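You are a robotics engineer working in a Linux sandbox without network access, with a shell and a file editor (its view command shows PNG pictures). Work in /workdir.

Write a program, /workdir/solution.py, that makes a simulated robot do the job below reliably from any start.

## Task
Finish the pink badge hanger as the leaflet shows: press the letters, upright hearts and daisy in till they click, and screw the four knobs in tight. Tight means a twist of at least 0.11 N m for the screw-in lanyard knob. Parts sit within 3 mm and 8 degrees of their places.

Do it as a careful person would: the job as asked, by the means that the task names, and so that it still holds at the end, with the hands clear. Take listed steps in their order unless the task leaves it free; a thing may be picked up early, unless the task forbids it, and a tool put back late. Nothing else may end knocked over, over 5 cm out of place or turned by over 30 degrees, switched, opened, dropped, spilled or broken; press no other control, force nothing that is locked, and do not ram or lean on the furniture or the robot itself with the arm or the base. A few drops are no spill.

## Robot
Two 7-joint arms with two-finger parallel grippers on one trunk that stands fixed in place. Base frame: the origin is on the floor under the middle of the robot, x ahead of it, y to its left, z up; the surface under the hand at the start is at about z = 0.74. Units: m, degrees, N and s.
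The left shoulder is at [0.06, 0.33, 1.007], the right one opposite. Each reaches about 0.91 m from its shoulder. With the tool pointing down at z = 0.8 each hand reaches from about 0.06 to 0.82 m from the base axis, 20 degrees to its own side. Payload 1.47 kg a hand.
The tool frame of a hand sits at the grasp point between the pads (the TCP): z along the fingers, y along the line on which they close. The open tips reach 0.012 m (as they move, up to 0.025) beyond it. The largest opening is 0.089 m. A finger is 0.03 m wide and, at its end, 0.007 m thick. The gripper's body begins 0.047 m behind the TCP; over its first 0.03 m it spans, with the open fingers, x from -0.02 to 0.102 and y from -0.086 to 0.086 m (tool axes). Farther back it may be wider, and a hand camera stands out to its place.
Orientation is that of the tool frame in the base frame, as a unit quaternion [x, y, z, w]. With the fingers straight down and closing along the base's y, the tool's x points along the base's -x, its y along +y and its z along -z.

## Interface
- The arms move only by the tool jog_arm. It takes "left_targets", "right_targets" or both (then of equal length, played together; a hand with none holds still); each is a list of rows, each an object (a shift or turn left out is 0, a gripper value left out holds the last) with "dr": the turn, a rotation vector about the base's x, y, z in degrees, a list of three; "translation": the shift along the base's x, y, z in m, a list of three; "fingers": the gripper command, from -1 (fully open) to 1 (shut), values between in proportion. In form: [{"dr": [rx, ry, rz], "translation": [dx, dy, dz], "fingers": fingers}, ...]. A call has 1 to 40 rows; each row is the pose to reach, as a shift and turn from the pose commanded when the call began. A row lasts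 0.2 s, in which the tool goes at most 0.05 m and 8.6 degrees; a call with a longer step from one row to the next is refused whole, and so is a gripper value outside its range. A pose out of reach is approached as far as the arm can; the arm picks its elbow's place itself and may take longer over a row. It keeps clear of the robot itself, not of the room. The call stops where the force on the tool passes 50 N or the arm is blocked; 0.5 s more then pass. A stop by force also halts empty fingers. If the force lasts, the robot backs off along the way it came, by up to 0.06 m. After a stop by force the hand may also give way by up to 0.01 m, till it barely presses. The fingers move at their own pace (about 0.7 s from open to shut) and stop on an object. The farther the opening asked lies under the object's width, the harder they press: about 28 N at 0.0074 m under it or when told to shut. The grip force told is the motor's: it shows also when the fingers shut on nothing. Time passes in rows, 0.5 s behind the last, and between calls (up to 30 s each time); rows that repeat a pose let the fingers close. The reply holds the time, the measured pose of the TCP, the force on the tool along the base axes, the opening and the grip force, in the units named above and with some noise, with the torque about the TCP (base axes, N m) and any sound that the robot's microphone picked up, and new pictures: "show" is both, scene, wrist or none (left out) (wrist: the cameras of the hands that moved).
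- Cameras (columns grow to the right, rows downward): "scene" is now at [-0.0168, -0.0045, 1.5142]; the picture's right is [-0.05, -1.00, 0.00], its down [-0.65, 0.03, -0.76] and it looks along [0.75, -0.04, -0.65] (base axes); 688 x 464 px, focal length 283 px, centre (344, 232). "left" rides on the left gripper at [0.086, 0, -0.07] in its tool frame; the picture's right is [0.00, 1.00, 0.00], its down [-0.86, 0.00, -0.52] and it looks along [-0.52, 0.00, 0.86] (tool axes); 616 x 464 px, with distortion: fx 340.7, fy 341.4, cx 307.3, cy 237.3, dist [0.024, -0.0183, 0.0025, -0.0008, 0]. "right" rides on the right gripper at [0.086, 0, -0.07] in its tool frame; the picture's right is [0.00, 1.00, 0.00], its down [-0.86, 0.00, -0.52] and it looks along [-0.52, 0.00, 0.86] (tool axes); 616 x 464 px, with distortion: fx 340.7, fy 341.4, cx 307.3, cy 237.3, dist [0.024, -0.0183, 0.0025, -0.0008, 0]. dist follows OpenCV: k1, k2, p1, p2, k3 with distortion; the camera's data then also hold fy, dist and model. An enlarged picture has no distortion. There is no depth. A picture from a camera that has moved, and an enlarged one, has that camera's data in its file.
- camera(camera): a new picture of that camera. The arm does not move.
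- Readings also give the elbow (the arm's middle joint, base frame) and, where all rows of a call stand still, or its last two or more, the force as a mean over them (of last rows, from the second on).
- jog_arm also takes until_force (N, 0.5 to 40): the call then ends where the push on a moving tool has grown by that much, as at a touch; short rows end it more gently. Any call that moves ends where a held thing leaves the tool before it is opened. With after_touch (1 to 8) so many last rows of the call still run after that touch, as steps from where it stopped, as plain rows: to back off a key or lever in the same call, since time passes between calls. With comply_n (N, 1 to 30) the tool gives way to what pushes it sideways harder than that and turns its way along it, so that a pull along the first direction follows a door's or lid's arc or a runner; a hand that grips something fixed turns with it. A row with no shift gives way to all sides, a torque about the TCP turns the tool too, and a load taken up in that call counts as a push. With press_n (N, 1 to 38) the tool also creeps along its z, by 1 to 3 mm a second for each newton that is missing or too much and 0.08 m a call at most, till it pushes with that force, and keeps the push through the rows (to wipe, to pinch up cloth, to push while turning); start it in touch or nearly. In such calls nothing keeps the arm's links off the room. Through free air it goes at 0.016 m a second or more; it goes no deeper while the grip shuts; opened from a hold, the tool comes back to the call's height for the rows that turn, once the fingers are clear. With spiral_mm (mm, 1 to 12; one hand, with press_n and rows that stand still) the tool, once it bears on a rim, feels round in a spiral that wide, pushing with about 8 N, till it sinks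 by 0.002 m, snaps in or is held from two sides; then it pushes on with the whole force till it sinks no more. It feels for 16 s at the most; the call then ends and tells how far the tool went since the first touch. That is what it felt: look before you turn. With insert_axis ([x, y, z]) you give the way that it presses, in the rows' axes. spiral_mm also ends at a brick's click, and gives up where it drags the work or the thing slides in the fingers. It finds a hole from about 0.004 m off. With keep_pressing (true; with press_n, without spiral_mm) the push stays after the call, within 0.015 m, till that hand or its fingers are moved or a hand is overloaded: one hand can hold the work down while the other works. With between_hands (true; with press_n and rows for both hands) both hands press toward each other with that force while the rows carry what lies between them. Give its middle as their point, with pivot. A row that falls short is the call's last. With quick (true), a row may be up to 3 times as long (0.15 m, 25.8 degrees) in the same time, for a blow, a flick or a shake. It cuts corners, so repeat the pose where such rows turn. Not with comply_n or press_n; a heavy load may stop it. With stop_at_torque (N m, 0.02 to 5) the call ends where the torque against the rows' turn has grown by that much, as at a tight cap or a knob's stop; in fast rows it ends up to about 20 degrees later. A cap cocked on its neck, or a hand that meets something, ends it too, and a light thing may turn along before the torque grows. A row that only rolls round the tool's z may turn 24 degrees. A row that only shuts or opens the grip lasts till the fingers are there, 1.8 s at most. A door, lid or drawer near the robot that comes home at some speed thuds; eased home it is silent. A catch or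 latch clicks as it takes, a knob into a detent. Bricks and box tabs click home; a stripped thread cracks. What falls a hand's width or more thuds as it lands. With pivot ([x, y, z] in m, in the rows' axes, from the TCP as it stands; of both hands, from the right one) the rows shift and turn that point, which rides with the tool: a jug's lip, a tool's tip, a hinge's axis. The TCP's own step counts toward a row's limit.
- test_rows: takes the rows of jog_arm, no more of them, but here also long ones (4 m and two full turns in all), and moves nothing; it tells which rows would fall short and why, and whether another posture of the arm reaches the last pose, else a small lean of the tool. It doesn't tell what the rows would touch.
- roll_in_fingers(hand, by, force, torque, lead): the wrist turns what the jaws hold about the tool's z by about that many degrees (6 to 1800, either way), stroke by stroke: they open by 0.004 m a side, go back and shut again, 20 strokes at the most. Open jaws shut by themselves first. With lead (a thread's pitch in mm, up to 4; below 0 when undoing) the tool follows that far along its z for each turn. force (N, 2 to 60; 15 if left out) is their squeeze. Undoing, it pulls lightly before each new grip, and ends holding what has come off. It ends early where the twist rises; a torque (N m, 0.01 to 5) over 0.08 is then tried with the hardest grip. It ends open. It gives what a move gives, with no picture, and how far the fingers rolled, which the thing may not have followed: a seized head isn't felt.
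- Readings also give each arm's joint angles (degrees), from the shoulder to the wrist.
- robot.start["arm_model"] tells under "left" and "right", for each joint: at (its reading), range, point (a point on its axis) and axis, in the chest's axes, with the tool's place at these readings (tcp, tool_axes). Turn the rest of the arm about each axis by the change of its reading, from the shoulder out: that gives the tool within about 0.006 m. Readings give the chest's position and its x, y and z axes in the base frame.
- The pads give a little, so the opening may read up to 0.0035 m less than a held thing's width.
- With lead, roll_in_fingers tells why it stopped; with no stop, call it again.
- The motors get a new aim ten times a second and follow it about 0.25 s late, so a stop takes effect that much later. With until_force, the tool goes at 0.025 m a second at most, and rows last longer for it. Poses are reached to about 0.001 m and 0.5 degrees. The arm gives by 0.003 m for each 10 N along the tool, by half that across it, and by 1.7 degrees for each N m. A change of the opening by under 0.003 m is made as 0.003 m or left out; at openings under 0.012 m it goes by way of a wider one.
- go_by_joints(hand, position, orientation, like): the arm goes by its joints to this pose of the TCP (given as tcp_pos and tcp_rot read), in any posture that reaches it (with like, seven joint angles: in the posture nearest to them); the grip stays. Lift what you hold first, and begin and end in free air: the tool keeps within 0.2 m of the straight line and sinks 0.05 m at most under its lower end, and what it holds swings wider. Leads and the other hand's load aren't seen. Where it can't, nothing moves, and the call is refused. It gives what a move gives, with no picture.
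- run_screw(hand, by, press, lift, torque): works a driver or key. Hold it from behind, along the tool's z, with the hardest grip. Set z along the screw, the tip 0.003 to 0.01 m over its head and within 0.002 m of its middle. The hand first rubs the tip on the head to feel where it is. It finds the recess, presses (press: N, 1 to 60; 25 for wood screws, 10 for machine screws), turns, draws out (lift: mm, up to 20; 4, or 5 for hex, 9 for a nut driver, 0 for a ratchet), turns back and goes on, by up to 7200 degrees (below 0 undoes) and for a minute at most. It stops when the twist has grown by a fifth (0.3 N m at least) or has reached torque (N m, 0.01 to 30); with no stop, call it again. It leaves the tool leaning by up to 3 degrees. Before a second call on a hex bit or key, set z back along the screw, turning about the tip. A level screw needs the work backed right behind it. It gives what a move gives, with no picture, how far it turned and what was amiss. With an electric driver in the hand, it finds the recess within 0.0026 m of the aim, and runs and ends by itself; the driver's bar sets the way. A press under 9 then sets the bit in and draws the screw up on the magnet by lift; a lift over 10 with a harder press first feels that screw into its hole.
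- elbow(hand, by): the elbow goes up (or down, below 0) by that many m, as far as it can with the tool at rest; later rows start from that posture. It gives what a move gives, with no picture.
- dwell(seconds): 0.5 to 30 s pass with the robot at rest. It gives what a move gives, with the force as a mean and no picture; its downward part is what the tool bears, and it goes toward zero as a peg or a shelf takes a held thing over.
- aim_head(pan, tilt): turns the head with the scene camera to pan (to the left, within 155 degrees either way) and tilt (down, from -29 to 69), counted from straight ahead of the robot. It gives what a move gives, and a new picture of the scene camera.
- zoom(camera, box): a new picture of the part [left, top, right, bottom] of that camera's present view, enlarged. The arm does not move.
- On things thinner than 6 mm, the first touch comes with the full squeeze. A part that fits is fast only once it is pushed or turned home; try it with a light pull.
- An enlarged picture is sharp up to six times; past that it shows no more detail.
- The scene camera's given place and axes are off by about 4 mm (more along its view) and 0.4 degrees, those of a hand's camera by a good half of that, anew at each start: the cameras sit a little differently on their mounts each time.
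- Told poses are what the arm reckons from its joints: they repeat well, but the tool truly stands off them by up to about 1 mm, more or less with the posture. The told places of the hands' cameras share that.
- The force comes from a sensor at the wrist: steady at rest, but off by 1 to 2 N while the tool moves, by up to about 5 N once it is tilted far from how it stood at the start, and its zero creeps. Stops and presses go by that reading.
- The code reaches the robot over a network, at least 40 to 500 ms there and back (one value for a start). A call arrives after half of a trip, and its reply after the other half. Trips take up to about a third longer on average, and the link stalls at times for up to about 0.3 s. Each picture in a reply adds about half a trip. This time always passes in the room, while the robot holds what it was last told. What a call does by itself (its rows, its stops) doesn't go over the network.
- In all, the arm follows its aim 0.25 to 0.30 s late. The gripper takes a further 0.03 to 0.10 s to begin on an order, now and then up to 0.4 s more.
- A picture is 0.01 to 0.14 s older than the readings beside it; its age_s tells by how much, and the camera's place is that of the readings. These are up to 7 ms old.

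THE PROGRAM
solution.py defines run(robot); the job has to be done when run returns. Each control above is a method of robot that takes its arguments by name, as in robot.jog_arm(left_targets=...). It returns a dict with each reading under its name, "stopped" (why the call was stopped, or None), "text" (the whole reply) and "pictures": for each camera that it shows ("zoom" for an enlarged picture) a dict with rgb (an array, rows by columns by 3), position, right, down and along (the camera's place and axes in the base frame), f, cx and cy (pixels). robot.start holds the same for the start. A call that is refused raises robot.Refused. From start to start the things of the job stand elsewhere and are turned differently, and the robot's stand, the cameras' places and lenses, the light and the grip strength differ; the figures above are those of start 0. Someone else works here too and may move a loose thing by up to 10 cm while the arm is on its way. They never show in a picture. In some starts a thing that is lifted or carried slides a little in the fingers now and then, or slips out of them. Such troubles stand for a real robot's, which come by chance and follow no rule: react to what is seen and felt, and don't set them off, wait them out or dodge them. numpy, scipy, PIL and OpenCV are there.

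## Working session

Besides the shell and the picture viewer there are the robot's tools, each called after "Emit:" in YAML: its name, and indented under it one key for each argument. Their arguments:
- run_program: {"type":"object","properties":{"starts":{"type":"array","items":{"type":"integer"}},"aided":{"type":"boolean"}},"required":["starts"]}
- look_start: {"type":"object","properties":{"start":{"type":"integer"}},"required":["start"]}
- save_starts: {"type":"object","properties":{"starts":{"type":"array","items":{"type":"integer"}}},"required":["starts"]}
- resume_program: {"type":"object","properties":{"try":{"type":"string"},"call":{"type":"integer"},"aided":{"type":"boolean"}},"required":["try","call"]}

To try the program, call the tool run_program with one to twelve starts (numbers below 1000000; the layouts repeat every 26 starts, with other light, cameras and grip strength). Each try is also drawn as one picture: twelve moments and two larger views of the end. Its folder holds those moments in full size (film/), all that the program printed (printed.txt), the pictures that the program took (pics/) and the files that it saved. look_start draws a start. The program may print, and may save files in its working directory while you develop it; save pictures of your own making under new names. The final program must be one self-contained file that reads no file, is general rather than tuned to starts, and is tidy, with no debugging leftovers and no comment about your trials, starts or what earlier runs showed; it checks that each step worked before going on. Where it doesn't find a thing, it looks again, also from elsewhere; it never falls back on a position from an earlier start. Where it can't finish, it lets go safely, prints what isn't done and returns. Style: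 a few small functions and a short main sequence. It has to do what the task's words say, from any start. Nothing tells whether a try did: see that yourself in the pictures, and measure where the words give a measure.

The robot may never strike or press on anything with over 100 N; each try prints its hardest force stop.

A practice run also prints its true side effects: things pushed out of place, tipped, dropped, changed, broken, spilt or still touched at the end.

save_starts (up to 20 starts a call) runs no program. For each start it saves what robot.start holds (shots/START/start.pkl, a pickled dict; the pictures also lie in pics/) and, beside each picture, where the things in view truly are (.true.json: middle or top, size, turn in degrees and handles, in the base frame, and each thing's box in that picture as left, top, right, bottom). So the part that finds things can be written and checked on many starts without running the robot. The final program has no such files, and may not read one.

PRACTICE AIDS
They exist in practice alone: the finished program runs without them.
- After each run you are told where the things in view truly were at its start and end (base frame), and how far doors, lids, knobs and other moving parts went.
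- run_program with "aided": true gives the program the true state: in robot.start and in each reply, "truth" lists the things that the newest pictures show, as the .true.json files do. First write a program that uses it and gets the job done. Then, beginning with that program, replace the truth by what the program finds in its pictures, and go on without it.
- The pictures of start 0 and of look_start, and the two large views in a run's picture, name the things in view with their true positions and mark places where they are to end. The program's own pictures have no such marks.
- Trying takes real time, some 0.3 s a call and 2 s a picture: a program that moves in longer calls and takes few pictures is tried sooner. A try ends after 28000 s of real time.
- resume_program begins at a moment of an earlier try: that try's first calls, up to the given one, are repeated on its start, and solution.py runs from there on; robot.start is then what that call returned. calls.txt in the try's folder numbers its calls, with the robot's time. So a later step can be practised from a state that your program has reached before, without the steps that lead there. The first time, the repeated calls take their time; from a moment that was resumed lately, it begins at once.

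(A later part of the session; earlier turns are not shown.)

```bash
cd /workdir; cat src/5_arm.py src/6_plan.py src/7_rig.py
```

```text
# ---------------------------------------------------------------- the arms and the room

SIDE = {"left": 1.0, "right": -1.0}
LIMITS = np.array([[-175, -116, -175, -3, -175, -95, -175], [175, 118, 175, 181, 175, 178, 175]]) * DEG
UPPER_ARM, FOREARM, HAND = np.array([[52.5, 0, 293], [-77.5, 0, 342.5], [-76, 0, 246.8]]) * MM
CAMERA, CAMERA_AXIS = np.array([0.086, 0, -0.07]), unit(np.array([-0.52, 0, 0.86]))
FULL_OPENING, PAD_WIDTH, PAD_LENGTH, GAP = 88.8 * MM, 30 * MM, 39 * MM, 3 * MM


def shoulder(hand):
    return np.array([0.06, 0.33 * SIDE[hand], 1.007])


def forward(hand, q):
    """The tool's pose, the elbow and the wrist for joint angles."""
    q = np.moveaxis(q * [-SIDE[hand], 1, -SIDE[hand], 1, -SIDE[hand], 1, -SIDE[hand]], -1, 0)
    upper = turn(2, q[0]) @ turn(1, q[1]) @ turn(2, q[2])
    fore = upper @ turn(1, q[3])
    last = fore @ turn(2, q[4]) @ turn(1, q[5])
    elbow = shoulder(hand) + upper @ UPPER_ARM
    wrist = elbow + fore @ FOREARM
    return pose(last @ turn(2, q[6] + np.pi), wrist + last @ HAND), elbow, wrist


def postures(hand, T, room, step=8):
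    """Joint angles for tool poses, by steps of the last joint, and how awkward each is (infinite if it won't do)."""
    s, q7 = -SIDE[hand], np.tile(np.arange(-164, 165, step), 2) * DEG
    last = T[..., None, :3, :3] @ turn(2, -s * q7 - np.pi)
    wrist = T[..., None, :3, 3] - last @ HAND
    reach, a, b = wrist - shoulder(hand), norm(UPPER_ARM), norm(FOREARM)
    q4 = np.arccos(np.clip((np.sum(reach ** 2, -1) - a * a - b * b) / (2 * a * b), -1, 1))
    q4 += np.arctan2(*UPPER_ARM[::2]) - np.arctan2(*FOREARM[::2])
    x4, _, z4 = np.moveaxis(FOREARM + UPPER_ARM @ turn(1, q4), -1, 0)
    x6, y6, z6 = np.moveaxis(np.einsum("...ji,...j->...i", last, reach), -1, 0)
    cosine = z4 / np.hypot(x6, z6)
    q6 = np.repeat([1, -1], len(q7) // 2) * np.arccos(np.clip(cosine, -1, 1)) - np.arctan2(x6, z6)
    q5 = np.arctan2(0, x4) - np.arctan2(y6, x6 * np.cos(q6) + z6 * np.sin(q6))
    upper = last @ turn(1, -q6) @ turn(2, -q5) @ turn(1, -q4)
    lean = np.where(upper[..., 0, 2] - upper[..., 2, 0] < 0, -1, 1)
    q1 = np.arctan2(lean * upper[..., 1, 2], lean * upper[..., 0, 2])
    q3 = np.arctan2(lean * upper[..., 2, 1], -lean * upper[..., 2, 0])
    q2 = lean * np.arccos(np.clip(upper[..., 2, 2], -1, 1))
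    q = (np.stack([s * q1, q2, s * q3, q4, s * q5, q6, q7 + 0 * q1], -1) + np.pi) % (2 * np.pi) - np.pi
    elbow = shoulder(hand) + upper @ UPPER_ARM
    spare = np.minimum(q - LIMITS[0], LIMITS[1] - q).min(-1)
    stretch = np.max([norm(reach + by, axis=-1) for by in (0, 0.06 * UP, -0.05 * T[..., None, :3, 2])], 0)
    cost = 3 * (1.3 - elbow[..., 2]) + 0.3 * q[..., 4] ** 2 + 3 * np.maximum(0.45 - spare, 0)
    cost += 2 * np.clip(0.35 - q[..., 5], 0, 0.7) + 40 * np.maximum(stretch - 0.61, 0)
    good = (abs(cosine) < 1) & (spare > 9 * DEG) & (stretch < 0.642) & room.admits(hand, elbow, wrist)
    return q, np.where(good, cost, np.inf)


def finger_tip(width):
    """How far the fingers reach beyond the TCP at an opening."""
    return np.sqrt((56.4 * MM) ** 2 - ((width - 17 * MM) / 2) ** 2) - 31 * MM


def gripper_model():
    """Points on the gripper as rows of (x, y, z, y's share of the opening, z's share of the tip, room to keep)."""
    pad = np.vstack([grid(np.linspace(-15, 15, 5), [0, 10], [0]), grid([-15, 15], [0, 10], [-7, -15, -26, -39])])
    finger = np.vstack([grid([-8, 8], [16], [-9, -22]), grid([-13, 13], [20], [-36, -48])])
    linkage = grid([-15, 15], [52], [-38, -60])
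    body = np.vstack([grid([-25, 25], [0, 18, 36, 50], [-47]), grid([-38, 38], [0, 25, 50], [-75, -150]),
                      grid([-58], [0, 25], [-82, -120]), [(55, 13, -62), (75, 13, -62), (100, 13, -65), (111, 13, -78),
                                                          (111, 13, -98)], grid([-45, 45], [45], [-200, -290])])
    half = np.vstack([np.c_[points * MM, np.tile(rest, (len(points), 1))] for points, rest in (
        (pad, (0.5, 1, 1.2 * MM)), (finger, (0.5, 1, 2 * MM)), (linkage, (0.44, 0, 4 * MM)), (body, (0, 0, 7 * MM)))])
    return np.vstack([half, half * [1, -1, 1, -1, 1, 1]])


GRIPPER = gripper_model()


class Room:
    """The heights of the table, the board and the parts, all grown sideways by a margin."""
    CORNER, SIZE = np.array([0.0, -1.0]), (1100, 1900)

    def __init__(self, board, parts=(), margin=1.5):
        self.board, self.wall = board, board[1, 3] + WALL * MM
        self.map = np.full(self.SIZE, board[2, 3] + TABLE * MM, np.float32)
        foot, right, left, height, lean = LEAFLET
        blocks = [(x0, x1, *sorted((y0 * s, y1 * s)), top) for x0, x1, y0, y1, top in BLOCKS for s in (1, -1)]
        blocks += [(foot - 7 + h * lean - min(h / 4, 20), 600, right - 10, left + 10, TABLE + h + 5) for h in range(0, height, 5)]
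        blocks += [(-600, 600, LEFT_END, 1200, 240), (-600, 600, -1200, WALL + 40, 2000)]
        for x0, x1, y0, y1, top in blocks:
            corners = grid([x0 - margin, x1 + margin], [y0 - margin, y1 + margin], [0])[[0, 1, 3, 2]] * MM
            cv2.fillConvexPoly(self.map, self.cells(apply(board, corners))[:, ::-1].copy(), board[2, 3] + top * MM)
        for part in parts:
            points = apply(part.pose, part.shape.surface)
            for (row, column), z in zip(self.cells(points).tolist(), points[:, 2]):
                patch = self.map[max(row - 3, 0):row + 4, max(column - 3, 0):column + 4]
                np.maximum(patch, z, out=patch)

    def drill(self, holes):
        for row, column in self.cells(holes).tolist():
            cv2.circle(self.map, (column, row), 6, self.board[2, 3] + TABLE * MM, -1)
        return self

    def cells(self, points):
        return ((points[..., :2] - self.CORNER) / MM + 0.5).astype(np.int32)

    def above(self, points):
        """How high the points are over what lies under them."""
        return points[..., 2] - self.map.ravel()[np.ravel_multi_index(np.moveaxis(self.cells(points), -1, 0), self.SIZE, "clip")]

    def clearance(self, T, width):
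        """The height to spare under the gripper at these poses, as it holds that width or opens by the gap."""
        width = np.asarray(width)[..., None]
        points = np.stack(np.broadcast_arrays(GRIPPER[:, 0], GRIPPER[:, 1] + GRIPPER[:, 3] * width,
                                              GRIPPER[:, 2] + GRIPPER[:, 4] * finger_tip(width)), -1)
        return (self.above(apply(T, points)) - GRIPPER[:, 5]).min(-1)

    def admits(self, hand, elbow, wrist):
        """Whether elbow and wrist keep off the wall, the table, the trunk and the other arm's side."""
        return ((elbow[..., 1] > self.wall + 0.155) & (elbow[..., 1] * SIDE[hand] > 0.12) & (elbow[..., 2] > 1.0)
                & (wrist[..., 1] > self.wall + 0.12) & (wrist[..., 1] * SIDE[hand] > -0.19) & (wrist[..., 0] > 0.2)
                & (self.above(wrist) > 0.1))


# ---------------------------------------------------------------- planning grips and stops on the way

Part = namedtuple("Part", "shape pose")
Stop = namedtuple("Stop", "role pose")  # role: "place" on the plaque, "hole" of the rack or a tray, or "table"
REGRIP_COST, MOST_DROP = 6.0, 12 * MM


class Grips:
    """Ways to pinch a shape across its outline: tool poses in its frame, by orientation and by offset."""
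    PITCHES = np.arange(-180, 180, 10) * DEG
    OFFSETS = grid([-10, -5, 0, 5, 10], [0], [-3, -1, 1, 3, 5, 8, 11]) * MM

    def __init__(self, shape):
        if shape.rings:
            outline, levels = shape.points[shape.is_body & (shape.points[:, 2] == 0)], np.linspace(0, THICKNESS, 7)
            outline = np.vstack([outline, np.c_[shape.rings[0], 0 * shape.rings[0][:, 0]]])
        else:
            (radius, low), (_, high) = np.array(KNOB_PROFILE[5:7]) * MM
            outline, levels = np.array([[0, -radius, 0], [0, radius, 0]]), np.linspace(low, high, 7)
        angles = np.arange(0, 360 / shape.symmetry, 7.5 if shape.family == "letter" else 11.25) * DEG
        ways = [self.across(outline @ turn(2, angle), levels, turn(2, angle)) for angle in angles]
        self.pose, self.width, self.cost, self.lever = (np.concatenate(column) for column in zip(*ways))
        pitch = np.tile(self.PITCHES, len(angles))
        self.axial = (abs(pitch) < DEG)[:, None] & (self.OFFSETS[:, 0] == 0) & (self.OFFSETS[:, 2] > 6 * MM)
        useful = np.isfinite(self.cost).any(1)
        for name, column in vars(self).items():
            setattr(self, name, column[useful])

    def across(self, outline, levels, frame):
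        """The grips that close along the frame's y: their poses, widths, weakness and lever on the pegs."""
        low, high = outline[:, 1].min(), outline[:, 1].max()
        sides = [outline[abs(outline[:, 1] - y) < 0.3 * MM, 0] for y in (low, high)]
        middle = np.array([np.mean([(x.min(), x.max()) for x in sides]), (low + high) / 2, levels.mean()])
        R = turn(1, self.PITCHES + np.pi)
        tips = middle + self.OFFSETS @ R.transpose(0, 2, 1)
        holds, starts, ends = [], [], []
        for x in sides:
            touch = (grid(x, [0], levels) - tips[:, :, None]) @ R[:, None]
            depth = np.minimum(PAD_WIDTH / 2 - abs(touch[..., 0]), -touch[..., 2]).reshape(tips.shape[:2] + (len(x), -1))
            holds.append(np.clip(depth.max(2) / (4 * MM), 0, 1).mean(-1))
            starts.append(np.where(depth.max(3) > MM, x, 1).min(-1))
            ends.append(np.where(depth.max(3) > MM, x, -1).max(-1))
        hold, start, end = np.min(holds, 0), np.max(starts, 0), np.min(ends, 0)
        skew = np.maximum(start - end, 0) / (high - low)
        breadth = np.max(np.subtract(ends, starts), 0).clip(0)
        cost = 1.5 / np.maximum(hold, 0.01) + 15 * skew + 1.5 / (1 + breadth / (5 * MM)) + 40 * abs(self.OFFSETS[:, 0])
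        poses = pose(frame) @ pose(R[:, None], tips - R[:, None, :, 2] * finger_tip(high - low))
        return (np.float32(poses), np.full(hold.shape, high - low), np.where((hold > 0.2) & (skew < 0.16), cost, np.inf),
                abs(start + end) / 2)


grips_of = lru_cache(None)(Grips)


@lru_cache(None)
def resting_poses(shape):
    """The poses in which the shape lies steadily on the level z = 0, with its middle over the origin."""
    centre = shape.corner + np.argwhere(shape.solid).mean(0) * shape.CELL
    hull = ConvexHull(shape.points - centre)
    corners, found = hull.points[hull.vertices], []
    nudges = np.vstack([turn(2, np.arange(16) * np.pi / 8) @ turn(1, lean * DEG) @ UP for lean in (7, 14, 21)])
    for *down, level in hull.equations[np.argsort(-hull.equations[:, 3])]:
        R = facing(-np.array(down))
        steady = (corners @ R @ -nudges.T).max(0).min() > -level * (1 if shape.rings else 0.99)
        useful = R[2, 2] > 0.75 or abs(R[2, 2]) < 0.2
        if steady and useful and all(np.max(shape.twins[:, :3, :3] @ R[:, 2] @ T[2, :3]) < 0.97 for T in found):
            found.append(pose(R.T, -level * UP - centre @ R))
    return found


def waystops(room, shape):
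    """Where a part can be left to be taken anew: on a free spot that both arms reach, and a knob in a hole."""
    spots = grid([0.35, 0.32, 0.38], [0, 0.04, -0.04, 0.08, -0.08, 0.12, -0.12], [room.board[2, 3] + TABLE * MM])
    around = grid(np.arange(-70, 71, 5), np.arange(-70, 71, 5), [1]) * MM
    taken = (room.above(spots[:, None] + around) < 0) / np.sum(around ** 2, 1)
    spot = spots[taken.sum(1).argmin()]
    stops = [Stop("table", pose(turn(2, k * np.pi / 4), spot) @ T) for T in resting_poses(shape) for k in range(8)]
    if shape.kind == "knob":
        holes = apply(room.board, spare_holes())
        free = room.above(holes[:, None] + around / 3).min(1) > 0
        stops += [Stop("hole", pose(p=hole)) for hole in holes[free]]
    return stops


def spare_holes():
    return np.array([(*xy, RACK_TOP) for xy in RACK_HOLES] + [(*xy, TRAY_TOP) for xy in TRAY_HOLES]) * MM


def pose_costs(room, grips, T, drop):
    """The cost of each grip with each hand on a part at pose T, and the height that the gripper has to spare."""
    cost, spare = np.full((2,) + grips.cost.shape, np.inf, np.float32), np.full(grips.cost.shape, -np.inf)
    slope, sideways = -grips.pose[:, 0, :3, 2] @ T[2, :3], abs(grips.pose[:, 0, :3, 1] @ T[2, :3])
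    downward = (slope > np.cos(72 * DEG)) & (sideways < np.sin(48 * DEG))
    row, column = np.nonzero(np.isfinite(grips.cost) & downward[:, None])
    for k in np.array_split(np.arange(len(row)), len(row) // 800 + 1):
        spare[row[k], column[k]] = room.clearance(T @ grips.pose[row[k], column[k]], grips.width[row[k], column[k]])
    i = np.flatnonzero(spare.max(1) > -drop)
    tight = np.where(spare[i] > -drop, 0.35 * np.maximum(1 - spare[i] / MM, 0), np.inf)
    tools = T @ grips.pose[i, (tight + grips.cost[i]).argmin(1)]
    for h, hand in enumerate(SIDE):
        cost[h, i] = (postures(hand, tools, room)[1].min(-1) + 4 * (1 - slope[i]) + 3 * sideways[i] ** 2)[:, None] + tight
    return cost, spare


class Access:
    """What it costs, by hand and grip, to bring a part to a stop and to take it from there."""

    def __init__(self, room, shape, grips, stop):
        self.stop, self.twins = stop, shape.twins
        drop = {"table": MOST_DROP, "place": 2 * MM}.get(stop.role, 0)
        costs, spare = map(np.array, zip(*(pose_costs(room, grips, stop.pose @ twin, drop) for twin in self.twins)))
        self.bring, self.twin = costs.min(0), costs.argmin(0).astype(np.uint8)
        self.take = np.where(spare[:, None] > 0, costs, np.inf).min(0) + np.float32(grips.cost)
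        if stop.role == "place":
            self.bring += np.where(grips.axial, 0, np.inf) if shape.kind == "knob" else 0.2 * grips.lever / MM
            self.bring += 4 * (1 + grips.pose[..., 2, 2])

    def pose(self, choice):
        return self.stop.pose @ self.twins[self.twin[choice]]


def best_stop(room, shape, grips, take, place):
    """The (hand, orientation, offset) among the grips, and the stop for it, that lead to the place most easily."""
    ways = [Access(room, shape, grips, place)]
    totals = [take + ways[0].bring]
    if not totals[0].min() < take.min() + min(ways[0].bring.min(), 3) + REGRIP_COST + 3:
        onward = [Access(room, shape, grips_of(shape), stop) for stop in [place] + waystops(room, shape)]
        best = onward[0].bring
        for _ in range(3):
            values = [0] + [min((way.take + best).min() + REGRIP_COST, 200) for way in onward[1:]]
            for way, value in zip(onward, values):
                best = np.minimum(best, way.bring + value)
        ways = onward if grips is grips_of(shape) else [Access(room, shape, grips, way.stop) for way in onward]
        totals = (take + way.bring + value for way, value in zip(ways, values))
    cost, choice, way = min(((total.min(), np.unravel_index(total.argmin(), total.shape), way)
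                             for total, way in zip(totals, ways)), key=lambda option: option[0])
    if not np.isfinite(cost):
        raise Trouble(f"no grip will do for the {shape.kind}")
    return choice, Stop(way.stop.role, way.pose(choice)), cost


def plan_move(room, part, place):
    """The hand, its pose and opening on the part, and the stop to take the part to."""
    grips = grips_of(part.shape)
    source = Access(room, part.shape, grips, Stop("source", part.pose))
    choice, stop, cost = best_stop(room, part.shape, grips, source.take, place)
    grip = source.twins[source.twin[choice]] @ grips.pose[choice[1:]]
    stop = Stop(stop.role, stop.pose @ grips.pose[choice[1:]] @ inv(grip))
    return list(SIDE)[choice[0]], grip, grips.width[choice[1:]], stop, cost


# ---------------------------------------------------------------- the robot

class Rig:
    """The robot, with its latest readings, its cameras' corrections and the room that it has to keep clear of."""

    def __init__(self, robot):
        self.robot, self.state, self.sounds = robot, robot.start, ""
        self.mount = dict.fromkeys(("scene", *SIDE), np.eye(4))
        self.lens = {camera: View(picture) for camera, picture in robot.start["pictures"].items()}
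        self.settled = {}
        self.seat = {hand: inv(self.tool(hand)) @ self.lens[hand].told for hand in SIDE}
        self.load = dict.fromkeys(SIDE, np.zeros((0, 3)))
        self.parked, self.room = set(), None

    def call(self, control, **arguments):
        """Runs a control and tells why it was stopped, if it was."""
        try:
            self.state = getattr(self.robot, control)(**arguments)
        except self.robot.Refused as reason:
            note("refused", control, arguments, self.joints(arguments.get("hand", "left")) / DEG)  # dev
            raise Trouble(f"{control} was refused: {reason}")
        self.settled = {}
        trace(self, control, arguments)  # dev
        return self.state["stopped"]

    def tool(self, hand):
        told = pose(Rotation.from_quat(self.state[hand + "_tcp_rot"]).as_matrix(), self.state[hand + "_tcp_pos"])
        return self.settled.get(hand, told)

    def joints(self, hand):
        return np.array(self.state[hand + "_joint angles"]) * DEG

    def width(self, hand):
        return self.state[hand + "_gripper_width"]

    def fingers(self, hand):
        """Points round each of the two fingers."""
        half, tip = self.width(hand) / 2, finger_tip(self.width(hand))
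        return [apply(self.tool(hand), grid([-0.016, 0.016], [s * half, s * (half + 0.018)], [tip, -0.035])) for s in (1, -1)]

    def force(self, hand):
        return np.array(self.state[hand + "_force"])

    def jog(self, hand, rows, **options):
        return self.call("jog_arm", **{hand + "_targets": rows}, **options)

    def open(self, hand, width):
        self.jog(hand, [{"fingers": float(np.clip(1 - 2 * width / FULL_OPENING, -1, 1))}])

    def line(self, hand, T, step=20 * MM, **options):
        """Goes straight to a pose near by."""
        now = self.tool(hand)
        shift, spin = T[:3, 3] - now[:3, 3], rotvec(T[:3, :3] @ now[:3, :3].T) / DEG
        count = int(np.clip(max(norm(shift) / step, norm(spin) / 5) + 1, 1, 40))
        return self.jog(hand, [{"translation": (shift * k / count).tolist(), "dr": (spin * k / count).tolist()}
                               for k in range(1, count + 1)], **options)

    def shift(self, hand, by, step=20 * MM, **options):
        return self.line(hand, shifted(self.tool(hand), by), step, **options)

    def clear_posture(self, hand, T):
        """The best joint angles for the pose that can be reached through free air, if there are any."""
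        now = self.joints(hand)
        q, cost = postures(hand, T, self.room, 1)
        cost = cost + 0.25 * norm(q - now, axis=1)
        order = np.argsort(cost)[:np.isfinite(cost).sum()]
        for goal in q[order[::4][:12]]:
            tools, elbow, wrist = forward(hand, np.linspace(now, goal, 40))
            spare = self.room.clearance(tools, self.width(hand))
            spare = np.minimum(spare, self.room.above(apply(tools, self.load[hand])).min(1, initial=1))
            needed = np.clip(0.7 * np.linspace(spare[0], spare[-1], 40), 0, 40 * MM)
            if (spare > needed).all() and self.room.admits(hand, elbow, wrist)[3:].all():
                return goal
        return None

    def travel(self, hand, T):
        """Goes to a pose by the joints, as low as is safe, once the other arm is out of the way."""
        self.park(*(set(SIDE) - {hand}))
        self.parked.discard(hand)
        self.swing(hand, T)

    def go(self, hand, q, splits=2):
        """Goes to these joint angles, in halves if the whole way is refused."""
        T = forward(hand, q)[0]
        try:
            stopped = self.call("go_by_joints", hand=hand, position=T[:3, 3].tolist(), like=(q / DEG).tolist(),
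                                orientation=Rotation.from_matrix(T[:3, :3]).as_quat().tolist())
        except Trouble:
            if not splits:
                raise
            return self.go(hand, (self.joints(hand) + q) / 2, splits - 1) or self.go(hand, q, splits - 1)
        if abs(self.joints(hand) - q).max() > 15 * DEG: note("posture off", (self.joints(hand) - q) / DEG, q / DEG)  # dev
        return stopped

    def swing(self, hand, T):
        for rise in (0, 0.03, 0.06, 0.1, 0.15, 0.2):
            above = shifted(T, rise * UP)
            q = self.clear_posture(hand, above)
            if q is not None:
                stopped = self.go(hand, q) or (rise and self.line(hand, T))
                if stopped:
                    raise Trouble(f"the {hand} arm was stopped: {stopped}")
                return
            if self.tool(hand)[2, 3] < T[2, 3] + rise + 0.03:
                self.shift(hand, 0.03 * UP)
        raise Trouble(f"the {hand} arm has no free way")

    def park(self, *hands):
        for hand in set(hands) - self.parked:
            y = 0.43 if hand == "left" else self.room.wall + 0.25
            self.swing(hand, pose(turn(2, SIDE[hand] * np.pi / 2) @ turn(0, np.pi), [0.33, y, 1.0]))
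            self.parked.add(hand)

    def aim(self, hand, point, distance, direction=-UP):
        """The best tool pose for looking at a point about that way, with its cost."""
        angles = grid(np.arange(0, 360, 30), [0, 15, 31, 45], np.arange(0, 360, 45)) * DEG
        angles = angles[(angles[:, 1] > 0) | (angles[:, 2] == 0)]
        R = turn(2, angles[:, 0]) @ turn(0, np.pi) @ turn(2, angles[:, 2]) @ turn(1, angles[:, 1]) @ turn(2, -angles[:, 2])
        tools = pose(R, point - R @ (CAMERA + distance * CAMERA_AXIS))
        q, cost = postures(hand, tools, self.room)
        cost = (cost + 0.25 * norm(q - self.joints(hand), axis=-1)).min(1) + 12 * (1 - R @ CAMERA_AXIS @ unit(direction))
        cost[self.room.clearance(tools, FULL_OPENING) < 35 * MM] = np.inf
        return cost.min(), tools[cost.argmin()]

    def look_at(self, hands, point, distance, direction=-UP):
        """Brings the handiest of these hands' cameras over a point."""
        aims = {hand: self.aim(hand, point, distance, direction) for hand in hands}
        hand = min(aims, key=lambda h: aims[h][0] + (h in self.parked))
        if not np.isfinite(aims[hand][0]):
            raise Trouble("no hand's camera gets there")
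        self.travel(hand, aims[hand][1])
        if self.width(hand) < 0.08:
            self.open(hand, FULL_OPENING)
        return hand

    def view(self, camera, points=None):
        """A new picture, enlarged to the points if any are given. It also tells where the hand has come to rest."""
        if points is None:
            picture = self.robot.camera(camera=camera)["pictures"][camera]
        else:
            picture = self.robot.zoom(camera=camera, box=self.frame(camera, points))["pictures"]["zoom"]
        view = View(picture, self.mount[camera])
        if camera in SIDE:
            before = self.tool(camera)  # dev
            self.settled[camera] = view.told @ inv(self.seat[camera])
            if norm((before - self.tool(camera))[:3, 3]) > 0.6 * MM: note("      settled by", (self.tool(camera) - before)[:3, 3] / MM, rotvec(self.tool(camera) @ inv(before)) / DEG)  # dev
        return view

    def frame(self, camera, points):
        lens = self.lens[camera]
        lens.pose = (self.tool(camera) @ self.seat[camera] if camera in SIDE else lens.told) @ self.mount[camera]
        uv, size = lens.project(points), np.array(lens.rgb.shape[1::-1])
        half = np.clip(np.max(np.ptp(uv, axis=0) / size), 1 / 6, 0.99) * size / 2
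        centre = np.clip((uv.min(0) + uv.max(0)) / 2, half, size - half)
        return np.r_[centre - half, centre + half].astype(int).tolist()


def ball(point, radius):
    return point + radius * unit(grid(*[[-1.0, 0, 1]] * 3))
```

```bash
cd /workdir; cat src/8_board.py src/9_survey.py src/9a_job.py; cat build.sh dev/devlog.py
```

```text
# ---------------------------------------------------------------- the plaque's holes

def plaque_holes():
    return np.vstack([peg_centres(kind) + np.array([x, y, 0]) * MM for kind, x, y in PLACES])


def dark_dots(view, low, high, step=0.5 * MM):
    """The pixels of the round holes that show on a level rectangle, given by two corners."""
    x, y = (np.arange(a, b, step) for a, b in zip(low[:2], high[:2]))
    plane = grid(x, y, [low[2]]).reshape(len(x), len(y), 3)
    red = view.sample(view.project(plane), 0.5 * step * view.scale((low + high) / 2))[..., 0]
    ground = cv2.morphologyEx(red, cv2.MORPH_CLOSE, np.ones((int(11 * MM / step) | 1,) * 2, np.uint8))
    dark = (1 - red / np.maximum(ground, 1)) * (ground > 50)
    found = []
    for column, row, across, down, _ in cv2.connectedComponentsWithStats(np.uint8(dark > 0.3))[2][1:]:
        if min(row, column) > 2 and 2.5 * MM < min(across, down) * step and max(across, down) * step < 10.5 * MM:
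            window = np.s_[row - 2:row + down + 2, column - 2:column + across + 2]
            points, weight = plane[window].reshape(-1, 3), np.clip(dark[window] / dark[window].max() - 0.35, 0, 0.3).ravel()
            narrow, wide = np.sqrt(np.linalg.eigvalsh(np.cov(points[:, :2].T, aweights=weight)))
            if max(0.78 * wide, 1.05 * MM) < narrow < 2.1 * MM:
                found.append(np.average(points, 0, weight))
    found = np.reshape(found, (-1, 3))
    return view.project(found[view.shows(found, 6)])


def match_holes(view, holes, within):
    """Which of these holes (all on one level) show, and at which pixels, if they are that far off at the most."""
    pixels = dark_dots(view, holes.min(0) - [0.02, 0.02, 0], holes.max(0) + [0.02, 0.02, 0])
    if len(pixels) == 0:
        return np.zeros(0, int), pixels
    offsets = view.on_level(pixels, holes[0, 2]) - holes[:, None]
    offsets = offsets[np.arange(len(holes)), (nearest := norm(offsets, axis=-1).argmin(1))]
    near = np.flatnonzero(norm(offsets, axis=1) < within)
    if len(near) > 2:
        near = near[norm(offsets[near] - np.median(offsets[near], 0), axis=1) < 3 * MM]
    return near, pixels[nearest[near]]


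def find_board(view):
    """The board's rough pose from the pattern of the plaque's holes, if enough of it shows."""
    pixels = dark_dots(view, np.array([0.3, -0.65, PLAQUE_HEIGHT]), np.array([0.85, 0.55, PLAQUE_HEIGHT]), MM)
    best = (10, None)
    if len(pixels) > best[0]:
        dots = view.on_level(pixels, PLAQUE_HEIGHT)
        for R in turn(2, np.arange(-12, 13, 2) * DEG):
            offsets = (dots[:, None] - plaque_holes() @ R.T).reshape(-1, 3)
            misfit = norm(offsets[:, None] - offsets, axis=-1) / (5 * MM)
            votes = np.maximum(1 - misfit ** 2, 0).sum(1)
            if votes.max() > best[0]:
                best = (votes.max(), pose(R, offsets[misfit[votes.argmax()] < 1].mean(0)))
    return best[1]


def nudge(x):
    return pose(Rotation.from_rotvec(x[3:]).as_matrix(), x[:3])


def calibrate(views, board, leeway):
    """The camera's mount and the board's pose that fit the plaque's holes best, and the misfit in pixels."""
    holes = plaque_holes()
    matches = [match_holes(view, apply(board, holes), 12 * MM) for view in views]
    if min(len(shown) for shown, _ in matches) < 6:
        raise Trouble("too few of the plaque's holes show")

    def misfit(x):
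        T, errors = board @ nudge(np.r_[x[6:9], 0, 0, x[9]]), []
        for view, (shown, pixels) in zip(views, matches):
            view.pose = view.told @ nudge(x[:6])
            errors.append((view.project(apply(T, holes[shown])) - pixels).ravel())
        return np.concatenate(errors + [x[:3] / (6 * MM), x[3:6] / 0.008, x[6:] / leeway])

    fit = least_squares(misfit, np.zeros(10), x_scale=MM, loss="soft_l1", f_scale=0.3)
    return nudge(fit.x[:6]), board @ nudge(np.r_[fit.x[6:9], 0, 0, fit.x[9]]), np.median(abs(fit.fun))


def sight_holes(view, holes, target):
    """Where the target pose is, going by those holes round it that show, and how many do."""
    holes = holes[norm(holes - target[:3, 3], axis=1) < 0.16]
    shown, pixels = match_holes(view, holes, 6 * MM)
    local = apply(inv(target), holes[shown])
    noise = (0.3 + norm(local, axis=1, keepdims=True) / 0.15)

    def misfit(x):
        errors = (view.project(apply(target @ nudge(x), local)) - pixels) / noise
        return np.r_[errors.ravel(), x / [2 * MM, 2 * MM, MM, 0.003, 0.003, 0.005]]

    return target @ nudge(least_squares(misfit, np.zeros(6), x_scale=MM, loss="soft_l1").x), len(shown)


# ---------------------------------------------------------------- finding the parts

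def standing_out(colour, free):
    """For each family of parts, how far each spot of a picture (2 mm to the pixel) stands out in its way."""
    colour = np.log(colour + 10)
    red, green, blue = np.moveaxis(colour, -1, 0)
    drab = free & (green - red >= np.percentile((green - red)[free], 60))
    r, g, b = np.moveaxis(colour - np.median(colour[drab], 0), -1, 0) * free
    hue = abs(r - g) + abs(g - b)

    def over_ground(tint, size):
        return tint - (cv2.medianBlur(np.uint8(np.clip(tint * 50 + 128, 0, 255)), size) - 128.0) / 50

    return {"letter": np.minimum(over_ground(-np.maximum(r, g), 55), 0.9) - 1.2 * np.maximum(r - b - 0.1, 0),
            "heart": over_ground(r - np.maximum(g, b), 31), "daisy": over_ground(np.minimum(r, g) - b, 31),
            "knob": 1.5 * np.minimum(over_ground(np.minimum(g, b), 31), np.minimum(g, b) + 0.15) - np.maximum(hue - 0.15, 0)}


def spots_in(view, board, covered):
    """The (strength, family, point) of what may be loose parts, leaving out the leaflet and the covered things."""
    corner = np.array([-330, WALL + 30, -10]) * MM
    x, y = np.arange(0, 670, 2), np.arange(0, LEFT_END - WALL - 60, 2)
    plane = apply(board, corner + grid(x, y, [0]) * MM).reshape(len(x), len(y), 3)
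    foot, right, left, _, lean = LEAFLET
    leaflet = apply(board, np.array([(foot + h * lean, y, TABLE + h) for h in (0, 130) for y in (right, left)]) * MM)
    free, eye = np.uint8(view.shows(plane)), apply(inv(board), view.eye[None])[0] - corner
    for thing in [leaflet] + covered:
        rays = apply(inv(board), thing) - corner - eye
        shadow = eye - rays * eye[2] / np.minimum(rays[:, 2:], -0.01)
        cv2.fillConvexPoly(free, cv2.convexHull(np.int32(shadow[:, 1::-1] / (2 * MM))), 0)
    free = cv2.erode(free, np.ones((5, 5), np.uint8)) > 0
    if not free.any():
        return []
    spots = []
    for family, score in standing_out(view.sample(view.project(plane), MM * view.scale(board[:3, 3])), free).items():
        score = cv2.GaussianBlur(np.float32(np.maximum(score, 0) * free), (0, 0), 5 if family == "letter" else 3)
        peaks = (score == ndimage.maximum_filter(score, 19 if family == "letter" else 15)) & (score > 0.15)
        spots += [(strength, family, point) for strength, point in zip(score[peaks], plane[peaks])]
    return spots


def settle(room, shape, T, direction, limit):
    """Slides a part along the direction, by that much at the most, till it rests on what lies under it."""
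    slides = np.linspace(-limit, limit, 41)[:, None] * unit(direction)
    gaps = room.above(apply(T, shape.surface) + slides[:, None]).min(1)
    return shifted(T, slides[np.argmax(np.r_[gaps[:-1] <= 0, True])])


# ---------------------------------------------------------------- the workplace

def middle(part):
    return apply(part.pose, part.shape.centre[None])[0]


def outline(part):
    return apply(part.pose, part.shape.surface)


class Bench:
    """What is known of the board and of the parts, loose or fixed."""

    def __init__(self, rig):
        self.rig, self.loose, self.fixed = rig, [], []
        self.board = self.locate_board()
        self.furnish()
        self.calibrate_cameras()
        self.bare = Room(self.board, margin=-1.0).drill(apply(self.board, np.vstack([plaque_holes(), spare_holes()])))

    def furnish(self, without=None):
        self.rig.room = Room(self.board, [part for part in self.loose + self.fixed if part is not without])
        return self.rig.room

    def board_views(self):
        rig = self.rig
        yield from (rig.lens[hand] for hand in ("right", "left"))
        for y in (0, -0.25, 0.25):
            yield rig.view("scene", grid([0.35, 0.8], [y - 0.3, y + 0.3], [PLAQUE_HEIGHT]))
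        for hand, by in (("right", -0.1), ("left", -0.2), ("right", 0.1)):
            rig.shift(hand, np.array([0, by, 0]))
            yield rig.view(hand)

    def locate_board(self):
        for view in self.board_views():
            board = find_board(view)
            if board is not None:
                return board
        raise Trouble("the plaque isn't to be seen")

    def calibrate_cameras(self):
        """Looks at the plaque from three sides with each hand, then with the head."""
        rig, boards = self.rig, []
        for hand in ("right", "left"):
            point, views = apply(self.board, np.array([[0.01, 0.1 * (hand == "left"), 0]]))[0], []
            for direction in ([0.5, 0, -1], [0, -0.6 * SIDE[hand], -1], [-0.3, 0, -1]):
                views.append(rig.view(rig.look_at([hand], point, 0.28, np.array(direction))))
            rig.mount[hand], board, misfit = calibrate(views, self.board, 0.02)
            note("calibrated", hand, rig.mount[hand][:3, 3] / MM, board[:3, 3] / MM, misfit)  # dev
            boards.append(board)
        self.board = pose(Rotation.from_matrix(np.array(boards)[:, :3, :3]).mean().as_matrix(), np.mean(boards, 0)[:3, 3])
        self.furnish()
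        rig.park(*SIDE)
        rig.mount["scene"] = calibrate([rig.view("scene", apply(self.board, 1.2 * plaque_holes()))], self.board, 1e-4)[0]

    def places(self):
        return [(kind, Stop("place", self.board @ pose(p=np.array([x, y, 0]) * MM))) for kind, x, y in PLACES]

    def missing(self, family, parts=None):
        """The kinds of that family that aren't among the parts, or else among all that are known."""
        kinds = [kind for kind, _, _ in PLACES if shape_of(kind).family == family]
        for part in self.loose + self.fixed if parts is None else parts:
            if part.shape.kind in kinds:
                kinds.remove(part.shape.kind)
        return kinds

    def forget(self, part):
        self.loose = [other for other in self.loose if other is not part]

    def inspect(self, family, point):
        """Looks closely for a part of that family at or near the point, and notes it."""
        rig = self.rig
        kinds = self.missing(family, self.fixed) if family == "letter" else [family]
        hand = rig.look_at(SIDE, point, 0.21)
        view = rig.view(hand)
        spots = spots_in(view, self.board, rig.fingers(hand) + [outline(part) for part in self.loose + self.fixed])
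        spots = [(norm(spot - point) / 0.12 - strength, spot) for strength, sort, spot in spots if sort == family]
        spots = sorted(spots + [(0.05, point)], key=lambda spot: spot[0])
        note("inspect", family, hand, point, keep("wide", view), np.array([s for s, p in spots[:3]]))  # dev
        for spot in [spot for rank, spot in spots[:3] if rank < 0.7]:
            view = rig.view(hand, ball(spot, 0.048))
            merit, share, kind, T = recognise(kinds, [view], spot, 18 * MM)[0]
            part = Part(shape_of(kind), settle(self.bare, shape_of(kind), T, spot - view.eye, 4 * MM))
            note("  found", kind, merit, share, middle(part) / MM, "tilt", np.arccos(T[2, 2]) / DEG, (part.pose - T)[2, 3] / MM, keep("close", view, parts=[part]))  # dev
            if share > 0.62 and merit > 30 and all(norm(middle(part) - middle(other)) > 12 * MM for other in self.fixed):
                self.loose = [other for other in self.loose if norm(middle(part) - middle(other)) > 12 * MM
                              and not (kind in LETTERS and other.shape.kind == kind)] + [part]
                self.furnish()
                return part
        return None

    def survey(self):
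        """Finds the loose parts with the head's camera, and takes a close look at those that are new."""
        rig, spots = self.rig, []
        rig.park(*SIDE)
        covered = rig.fingers("left") + rig.fingers("right") + [outline(part) for part in self.fixed]
        for side in (-1, 1):
            view = rig.view("scene", apply(self.board, grid([-0.3, 0.3], [-0.03 * side, 0.54 * side], [-0.02])))
            spots += [spot for spot in spots_in(view, self.board, covered) if (spot[2][1] - self.board[1, 3]) * side > -0.01]
            keep("head", view)  # dev
        self.loose = [part for part in self.loose if any(family == part.shape.family and norm(point - middle(part)) < 0.04
                                                         for _, family, point in spots)]
        self.furnish()
        self.follow_up(spots)

    def follow_up(self, spots):
        """Inspects the strongest spots, from left to right, till nothing is missing or little hope is left."""
        spots = sorted(spots, key=lambda spot: -spot[0])
        for _ in range(4):
            spots = [spot for spot in spots if all(norm(spot[2] - middle(part)) > 0.036 for part in self.loose)]
            batch = [spot for family in TINT for spot in [s for s in spots if s[1] == family][:len(self.missing(family))]]
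            spots = [spot for spot in spots if not any(spot is other for other in batch)]
            for _, family, point in sorted(batch, key=lambda spot: -spot[2][1]):
                if self.missing(family) and all(norm(point - middle(part)) > 0.03 for part in self.loose):
                    self.inspect(family, point)


# ---------------------------------------------------------------- handling a part

def look_again(view, part, stiffness):
    """The part as fitted to a new view, and the share of its outline that is borne out."""
    T = refine(part.shape, part.pose, [view], (3, 2, 1.3, 0.8, 0.6, 0.6), stiffness)[0]
    return Part(part.shape, T), evidence(part.shape, T, [view])[1]


def way_in(tool):
    """The most upward direction in which the pads slide clear of what is between them."""
    return unit(UP - tool[2, 1] * tool[:3, 1])


def over(tool, part, width):
    """The tool's pose drawn back till its fingertips are well clear of the part."""
    up = way_in(tool)
    tips = apply(tool, grid([-PAD_WIDTH / 2, PAD_WIDTH / 2], [0], [finger_tip(width)]))
    return shifted(tool, up * (np.max(outline(part) @ up) - np.min(tips @ up) + 22 * MM))


def pick(bench, part, hand, grip, width):
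    """Takes the part up. Gives the part in the tool's frame."""
    rig = bench.rig
    bench.furnish()
    rig.travel(hand, over(part.pose @ grip, part, width))
    rig.open(hand, width + 2 * GAP)
    view = rig.view(hand, ball(middle(part), 0.04))
    seen, share = look_again(view, part, (1.5 * MM, 3 * DEG))
    note("pick", part.shape.kind, hand, "share", share, "moved", (middle(seen) - middle(part)) / MM, turn_between(part.shape, seen.pose, part.pose) / DEG, keep("pre", view, parts=[seen]))  # dev
    if share < 0.5:
        raise Trouble(f"the {part.shape.kind} isn't where it was")
    tool = seen.pose @ grip
    up = way_in(tool)
    tool = shifted(tool, up * np.clip(-bench.furnish(without=part).clearance(tool, width), 0, 2 * MM))
    if norm(np.cross((tool - rig.tool(hand))[:3, 3], up)) > 1.5 * MM:
        rig.line(hand, over(tool, seen, width))
    if rig.line(hand, tool, 3 * MM, until_force=5):
        short = norm(rig.tool(hand)[:3, 3] - tool[:3, 3])
        note("  touched", short / MM)  # dev
        rig.shift(hand, up * (1.5 * MM if short < 2.5 * MM else 0.04))
        if short >= 2.5 * MM:
            raise Trouble(f"the fingers met something at the {part.shape.kind}")
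    rig.open(hand, 0)
    held = Part(part.shape, inv(rig.tool(hand)) @ seen.pose)
    note("  shut", (rig.width(hand) - width) / MM, rig.force(hand), "off", held.pose[:3, 3] / MM - inv(grip)[:3, 3] / MM)  # dev
    bench.forget(part)
    rig.load[hand] = outline(held)
    if rig.shift(hand, 0.035 * UP, 4 * MM) or abs(rig.width(hand) - width + MM) > 5 * MM:
        raise Trouble(f"the {part.shape.kind} didn't come up")
    return held


def see_held(rig, hand, held):
    """Measures how the part sits in the fingers."""
    view = rig.view(hand, apply(rig.tool(hand), ball(middle(held), 0.04)))
    tool = rig.tool(hand)
    part = Part(held.shape, tool @ held.pose)
    seen, share = look_again(view, part, (1.5 * MM, 4 * DEG))
    if share < 0.55:
        _, found, _, T = recognise([part.shape.kind], [view], middle(part))[0]
        seen, share = (Part(part.shape, T), found) if found > share + 0.1 else (seen, share)
    twin = min(part.shape.twins, key=lambda twin: norm(rotvec(inv(part.pose) @ seen.pose @ twin)))
    held = Part(held.shape, inv(tool) @ seen.pose @ twin)
    note("  held", share, "shift", (middle(seen) - middle(part)) @ tool[:3, :3] / MM, "turn", rotvec(seen.pose @ twin @ inv(part.pose)) @ tool[:3, :3] / DEG, keep("held", view, parts=[seen]))  # dev
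    rig.load[hand] = outline(held)
    return held


def aligned(shape, target, part_pose):
    """The target pose, for a knob turned about its axis so as to ask the least turn of it."""
    if shape.kind != "knob":
        return target
    M = target[:3, :3].T @ part_pose[:3, :3]
    return target @ pose(turn(2, np.arctan2(M[1, 0] - M[0, 1], M[0, 0] + M[1, 1])))


def line_up(bench, hand, held, stop):
    """Brings the held part's pegs just over their holes. Gives the tool's pose with the part home, and the part."""
    rig = bench.rig
    holes = apply(bench.board, plaque_holes() if stop.role == "place" else spare_holes())
    rig.travel(hand, shifted(stop.pose @ inv(held.pose), 22 * MM * UP))
    held = see_held(rig, hand, held)
    view = rig.view(hand)
    target, count = sight_holes(view, holes, stop.pose)
    note("  holes", count, (target - stop.pose)[:3, 3] / MM, rotvec(target @ inv(stop.pose)) / DEG, keep("holes", view))  # dev
    home = aligned(held.shape, target, rig.tool(hand) @ held.pose) @ inv(held.pose)
    rig.line(hand, shifted(home, 11 * MM * UP), 5 * MM)
    return home, held


def set_down(bench, hand, held, stop):
    """Lays the part on the table, or lets it go just over it where the fingers can't get lower."""
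    rig = bench.rig
    tool = stop.pose @ inv(held.pose)
    tool = shifted(tool, UP * max(-rig.room.clearance(tool, rig.width(hand)), 0.5 * MM))
    rig.travel(hand, shifted(tool, 0.025 * UP))
    rig.line(hand, tool, 2 * MM, until_force=3)
    let_go(bench, hand, Part(held.shape, rig.tool(hand) @ held.pose))


def let_go(bench, hand, part):
    rig = bench.rig
    width = rig.width(hand) + 2 * GAP + MM
    rig.open(hand, width)
    rig.load[hand] = np.zeros((0, 3))
    rig.line(hand, over(rig.tool(hand), part, width), 8 * MM)


def press_home(bench, part):
    """Presses on the pegs with the fingertips till the part clicks."""
    rig, shape = bench.rig, part.shape
    span = np.ptp(shape.pegs, axis=0)
    width = max(norm(span) - 7 * MM, 0)
    yaws = np.arctan2(span[1], span[0]) + np.array([0.5, -0.5]) * np.pi if span.any() else np.arange(8) * np.pi / 4
    tools = part.pose @ pose(turn(2, yaws) @ turn(0, np.pi), UP * (THICKNESS + finger_tip(width)))
    options = [((cost + 0.25 * norm(q - rig.joints(hand), axis=-1)).min(1) + 3 * (hand in rig.parked), hand)
               for hand in SIDE for q, cost in [postures(hand, tools, rig.room)]]
    cost, hand = min(options, key=lambda option: option[0].min())
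    tool = tools[cost.argmin()]
    rig.travel(hand, shifted(tool, 0.022 * UP))
    rig.open(hand, width)
    rig.line(hand, shifted(tool, -2 * MM * UP), 2 * MM, until_force=3)
    note("  fingertips at", (rig.tool(hand) - tool)[:3, 3] / MM, hand)  # dev
    return hand, tool
#!/bin/bash
# no flag: dev/sol.py ; -s: dev build as solution.py ; -f: final build (dev lines stripped)
cd /workdir; export LC_ALL=C
cat src/[0-9]*.py > dev/sol.py
[ "$1" = "-s" ] && cp dev/sol.py solution.py
[ "$1" = "-f" ] && grep -v '# dev$' dev/sol.py > solution.py
exit 0
import time,pickle,numpy as np
np.set_printoptions(precision=2,suppress=True,linewidth=200)
S={'n':0,'clock':0,'k':0}
def note(*a):
    with open('log.txt','a') as f: print('[%d %.0fs]'%(S['n'],S['clock']),*[('%.2f'%x if isinstance(x,(float,np.floating)) else x) for x in a],file=f)
def trace(rig,control,args):
    S['n']+=1; st=rig.state; S['clock']=st['clock']; h=args.get('hand') or ('left' if 'left_targets' in args else 'right')
    with open('trace.txt','a') as f:
        print('#%d'%S['n'],control,h,{k:v for k,v in args.items() if 'targets' not in k and k not in('like','orientation','position','hand')},'t=%.1f'%st['clock'],'p',np.array(st[h+'_tcp_pos'])*1000,'F',st[h+'_force'],'M',st[h+'_ft_torque'],'w',st[h+'_gripper_width'],'stop',str(st['stopped'])[:150],file=f)
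        for l in st['text'].split('\n'):
            if l.split(':')[0] not in st and l.strip() and 'joints allow' not in l and 'as much as was asked' not in l: print('     ',l[:600],file=f)
        for k in st:
            if k not in S.setdefault('keys',set(st)): print('      KEY',k,st[k],file=f)
def keep(name,view,**extra):
    import cv2
    S['k']+=1; d={k:v for k,v in vars(view).items() if k not in('cache','rgb')}; d['jpg']=cv2.imencode('.jpg',view.rgb[:,:,::-1],[1,97])[1]
    for k,v in extra.items():
        if k=='parts': v=[(p[0].kind,p[1]) for p in v]
        d[k]=v
    pickle.dump(d,open('k%03d_%s.pkl'%(S['k'],name),'wb'))
    return 'k%03d'%S['k']
```

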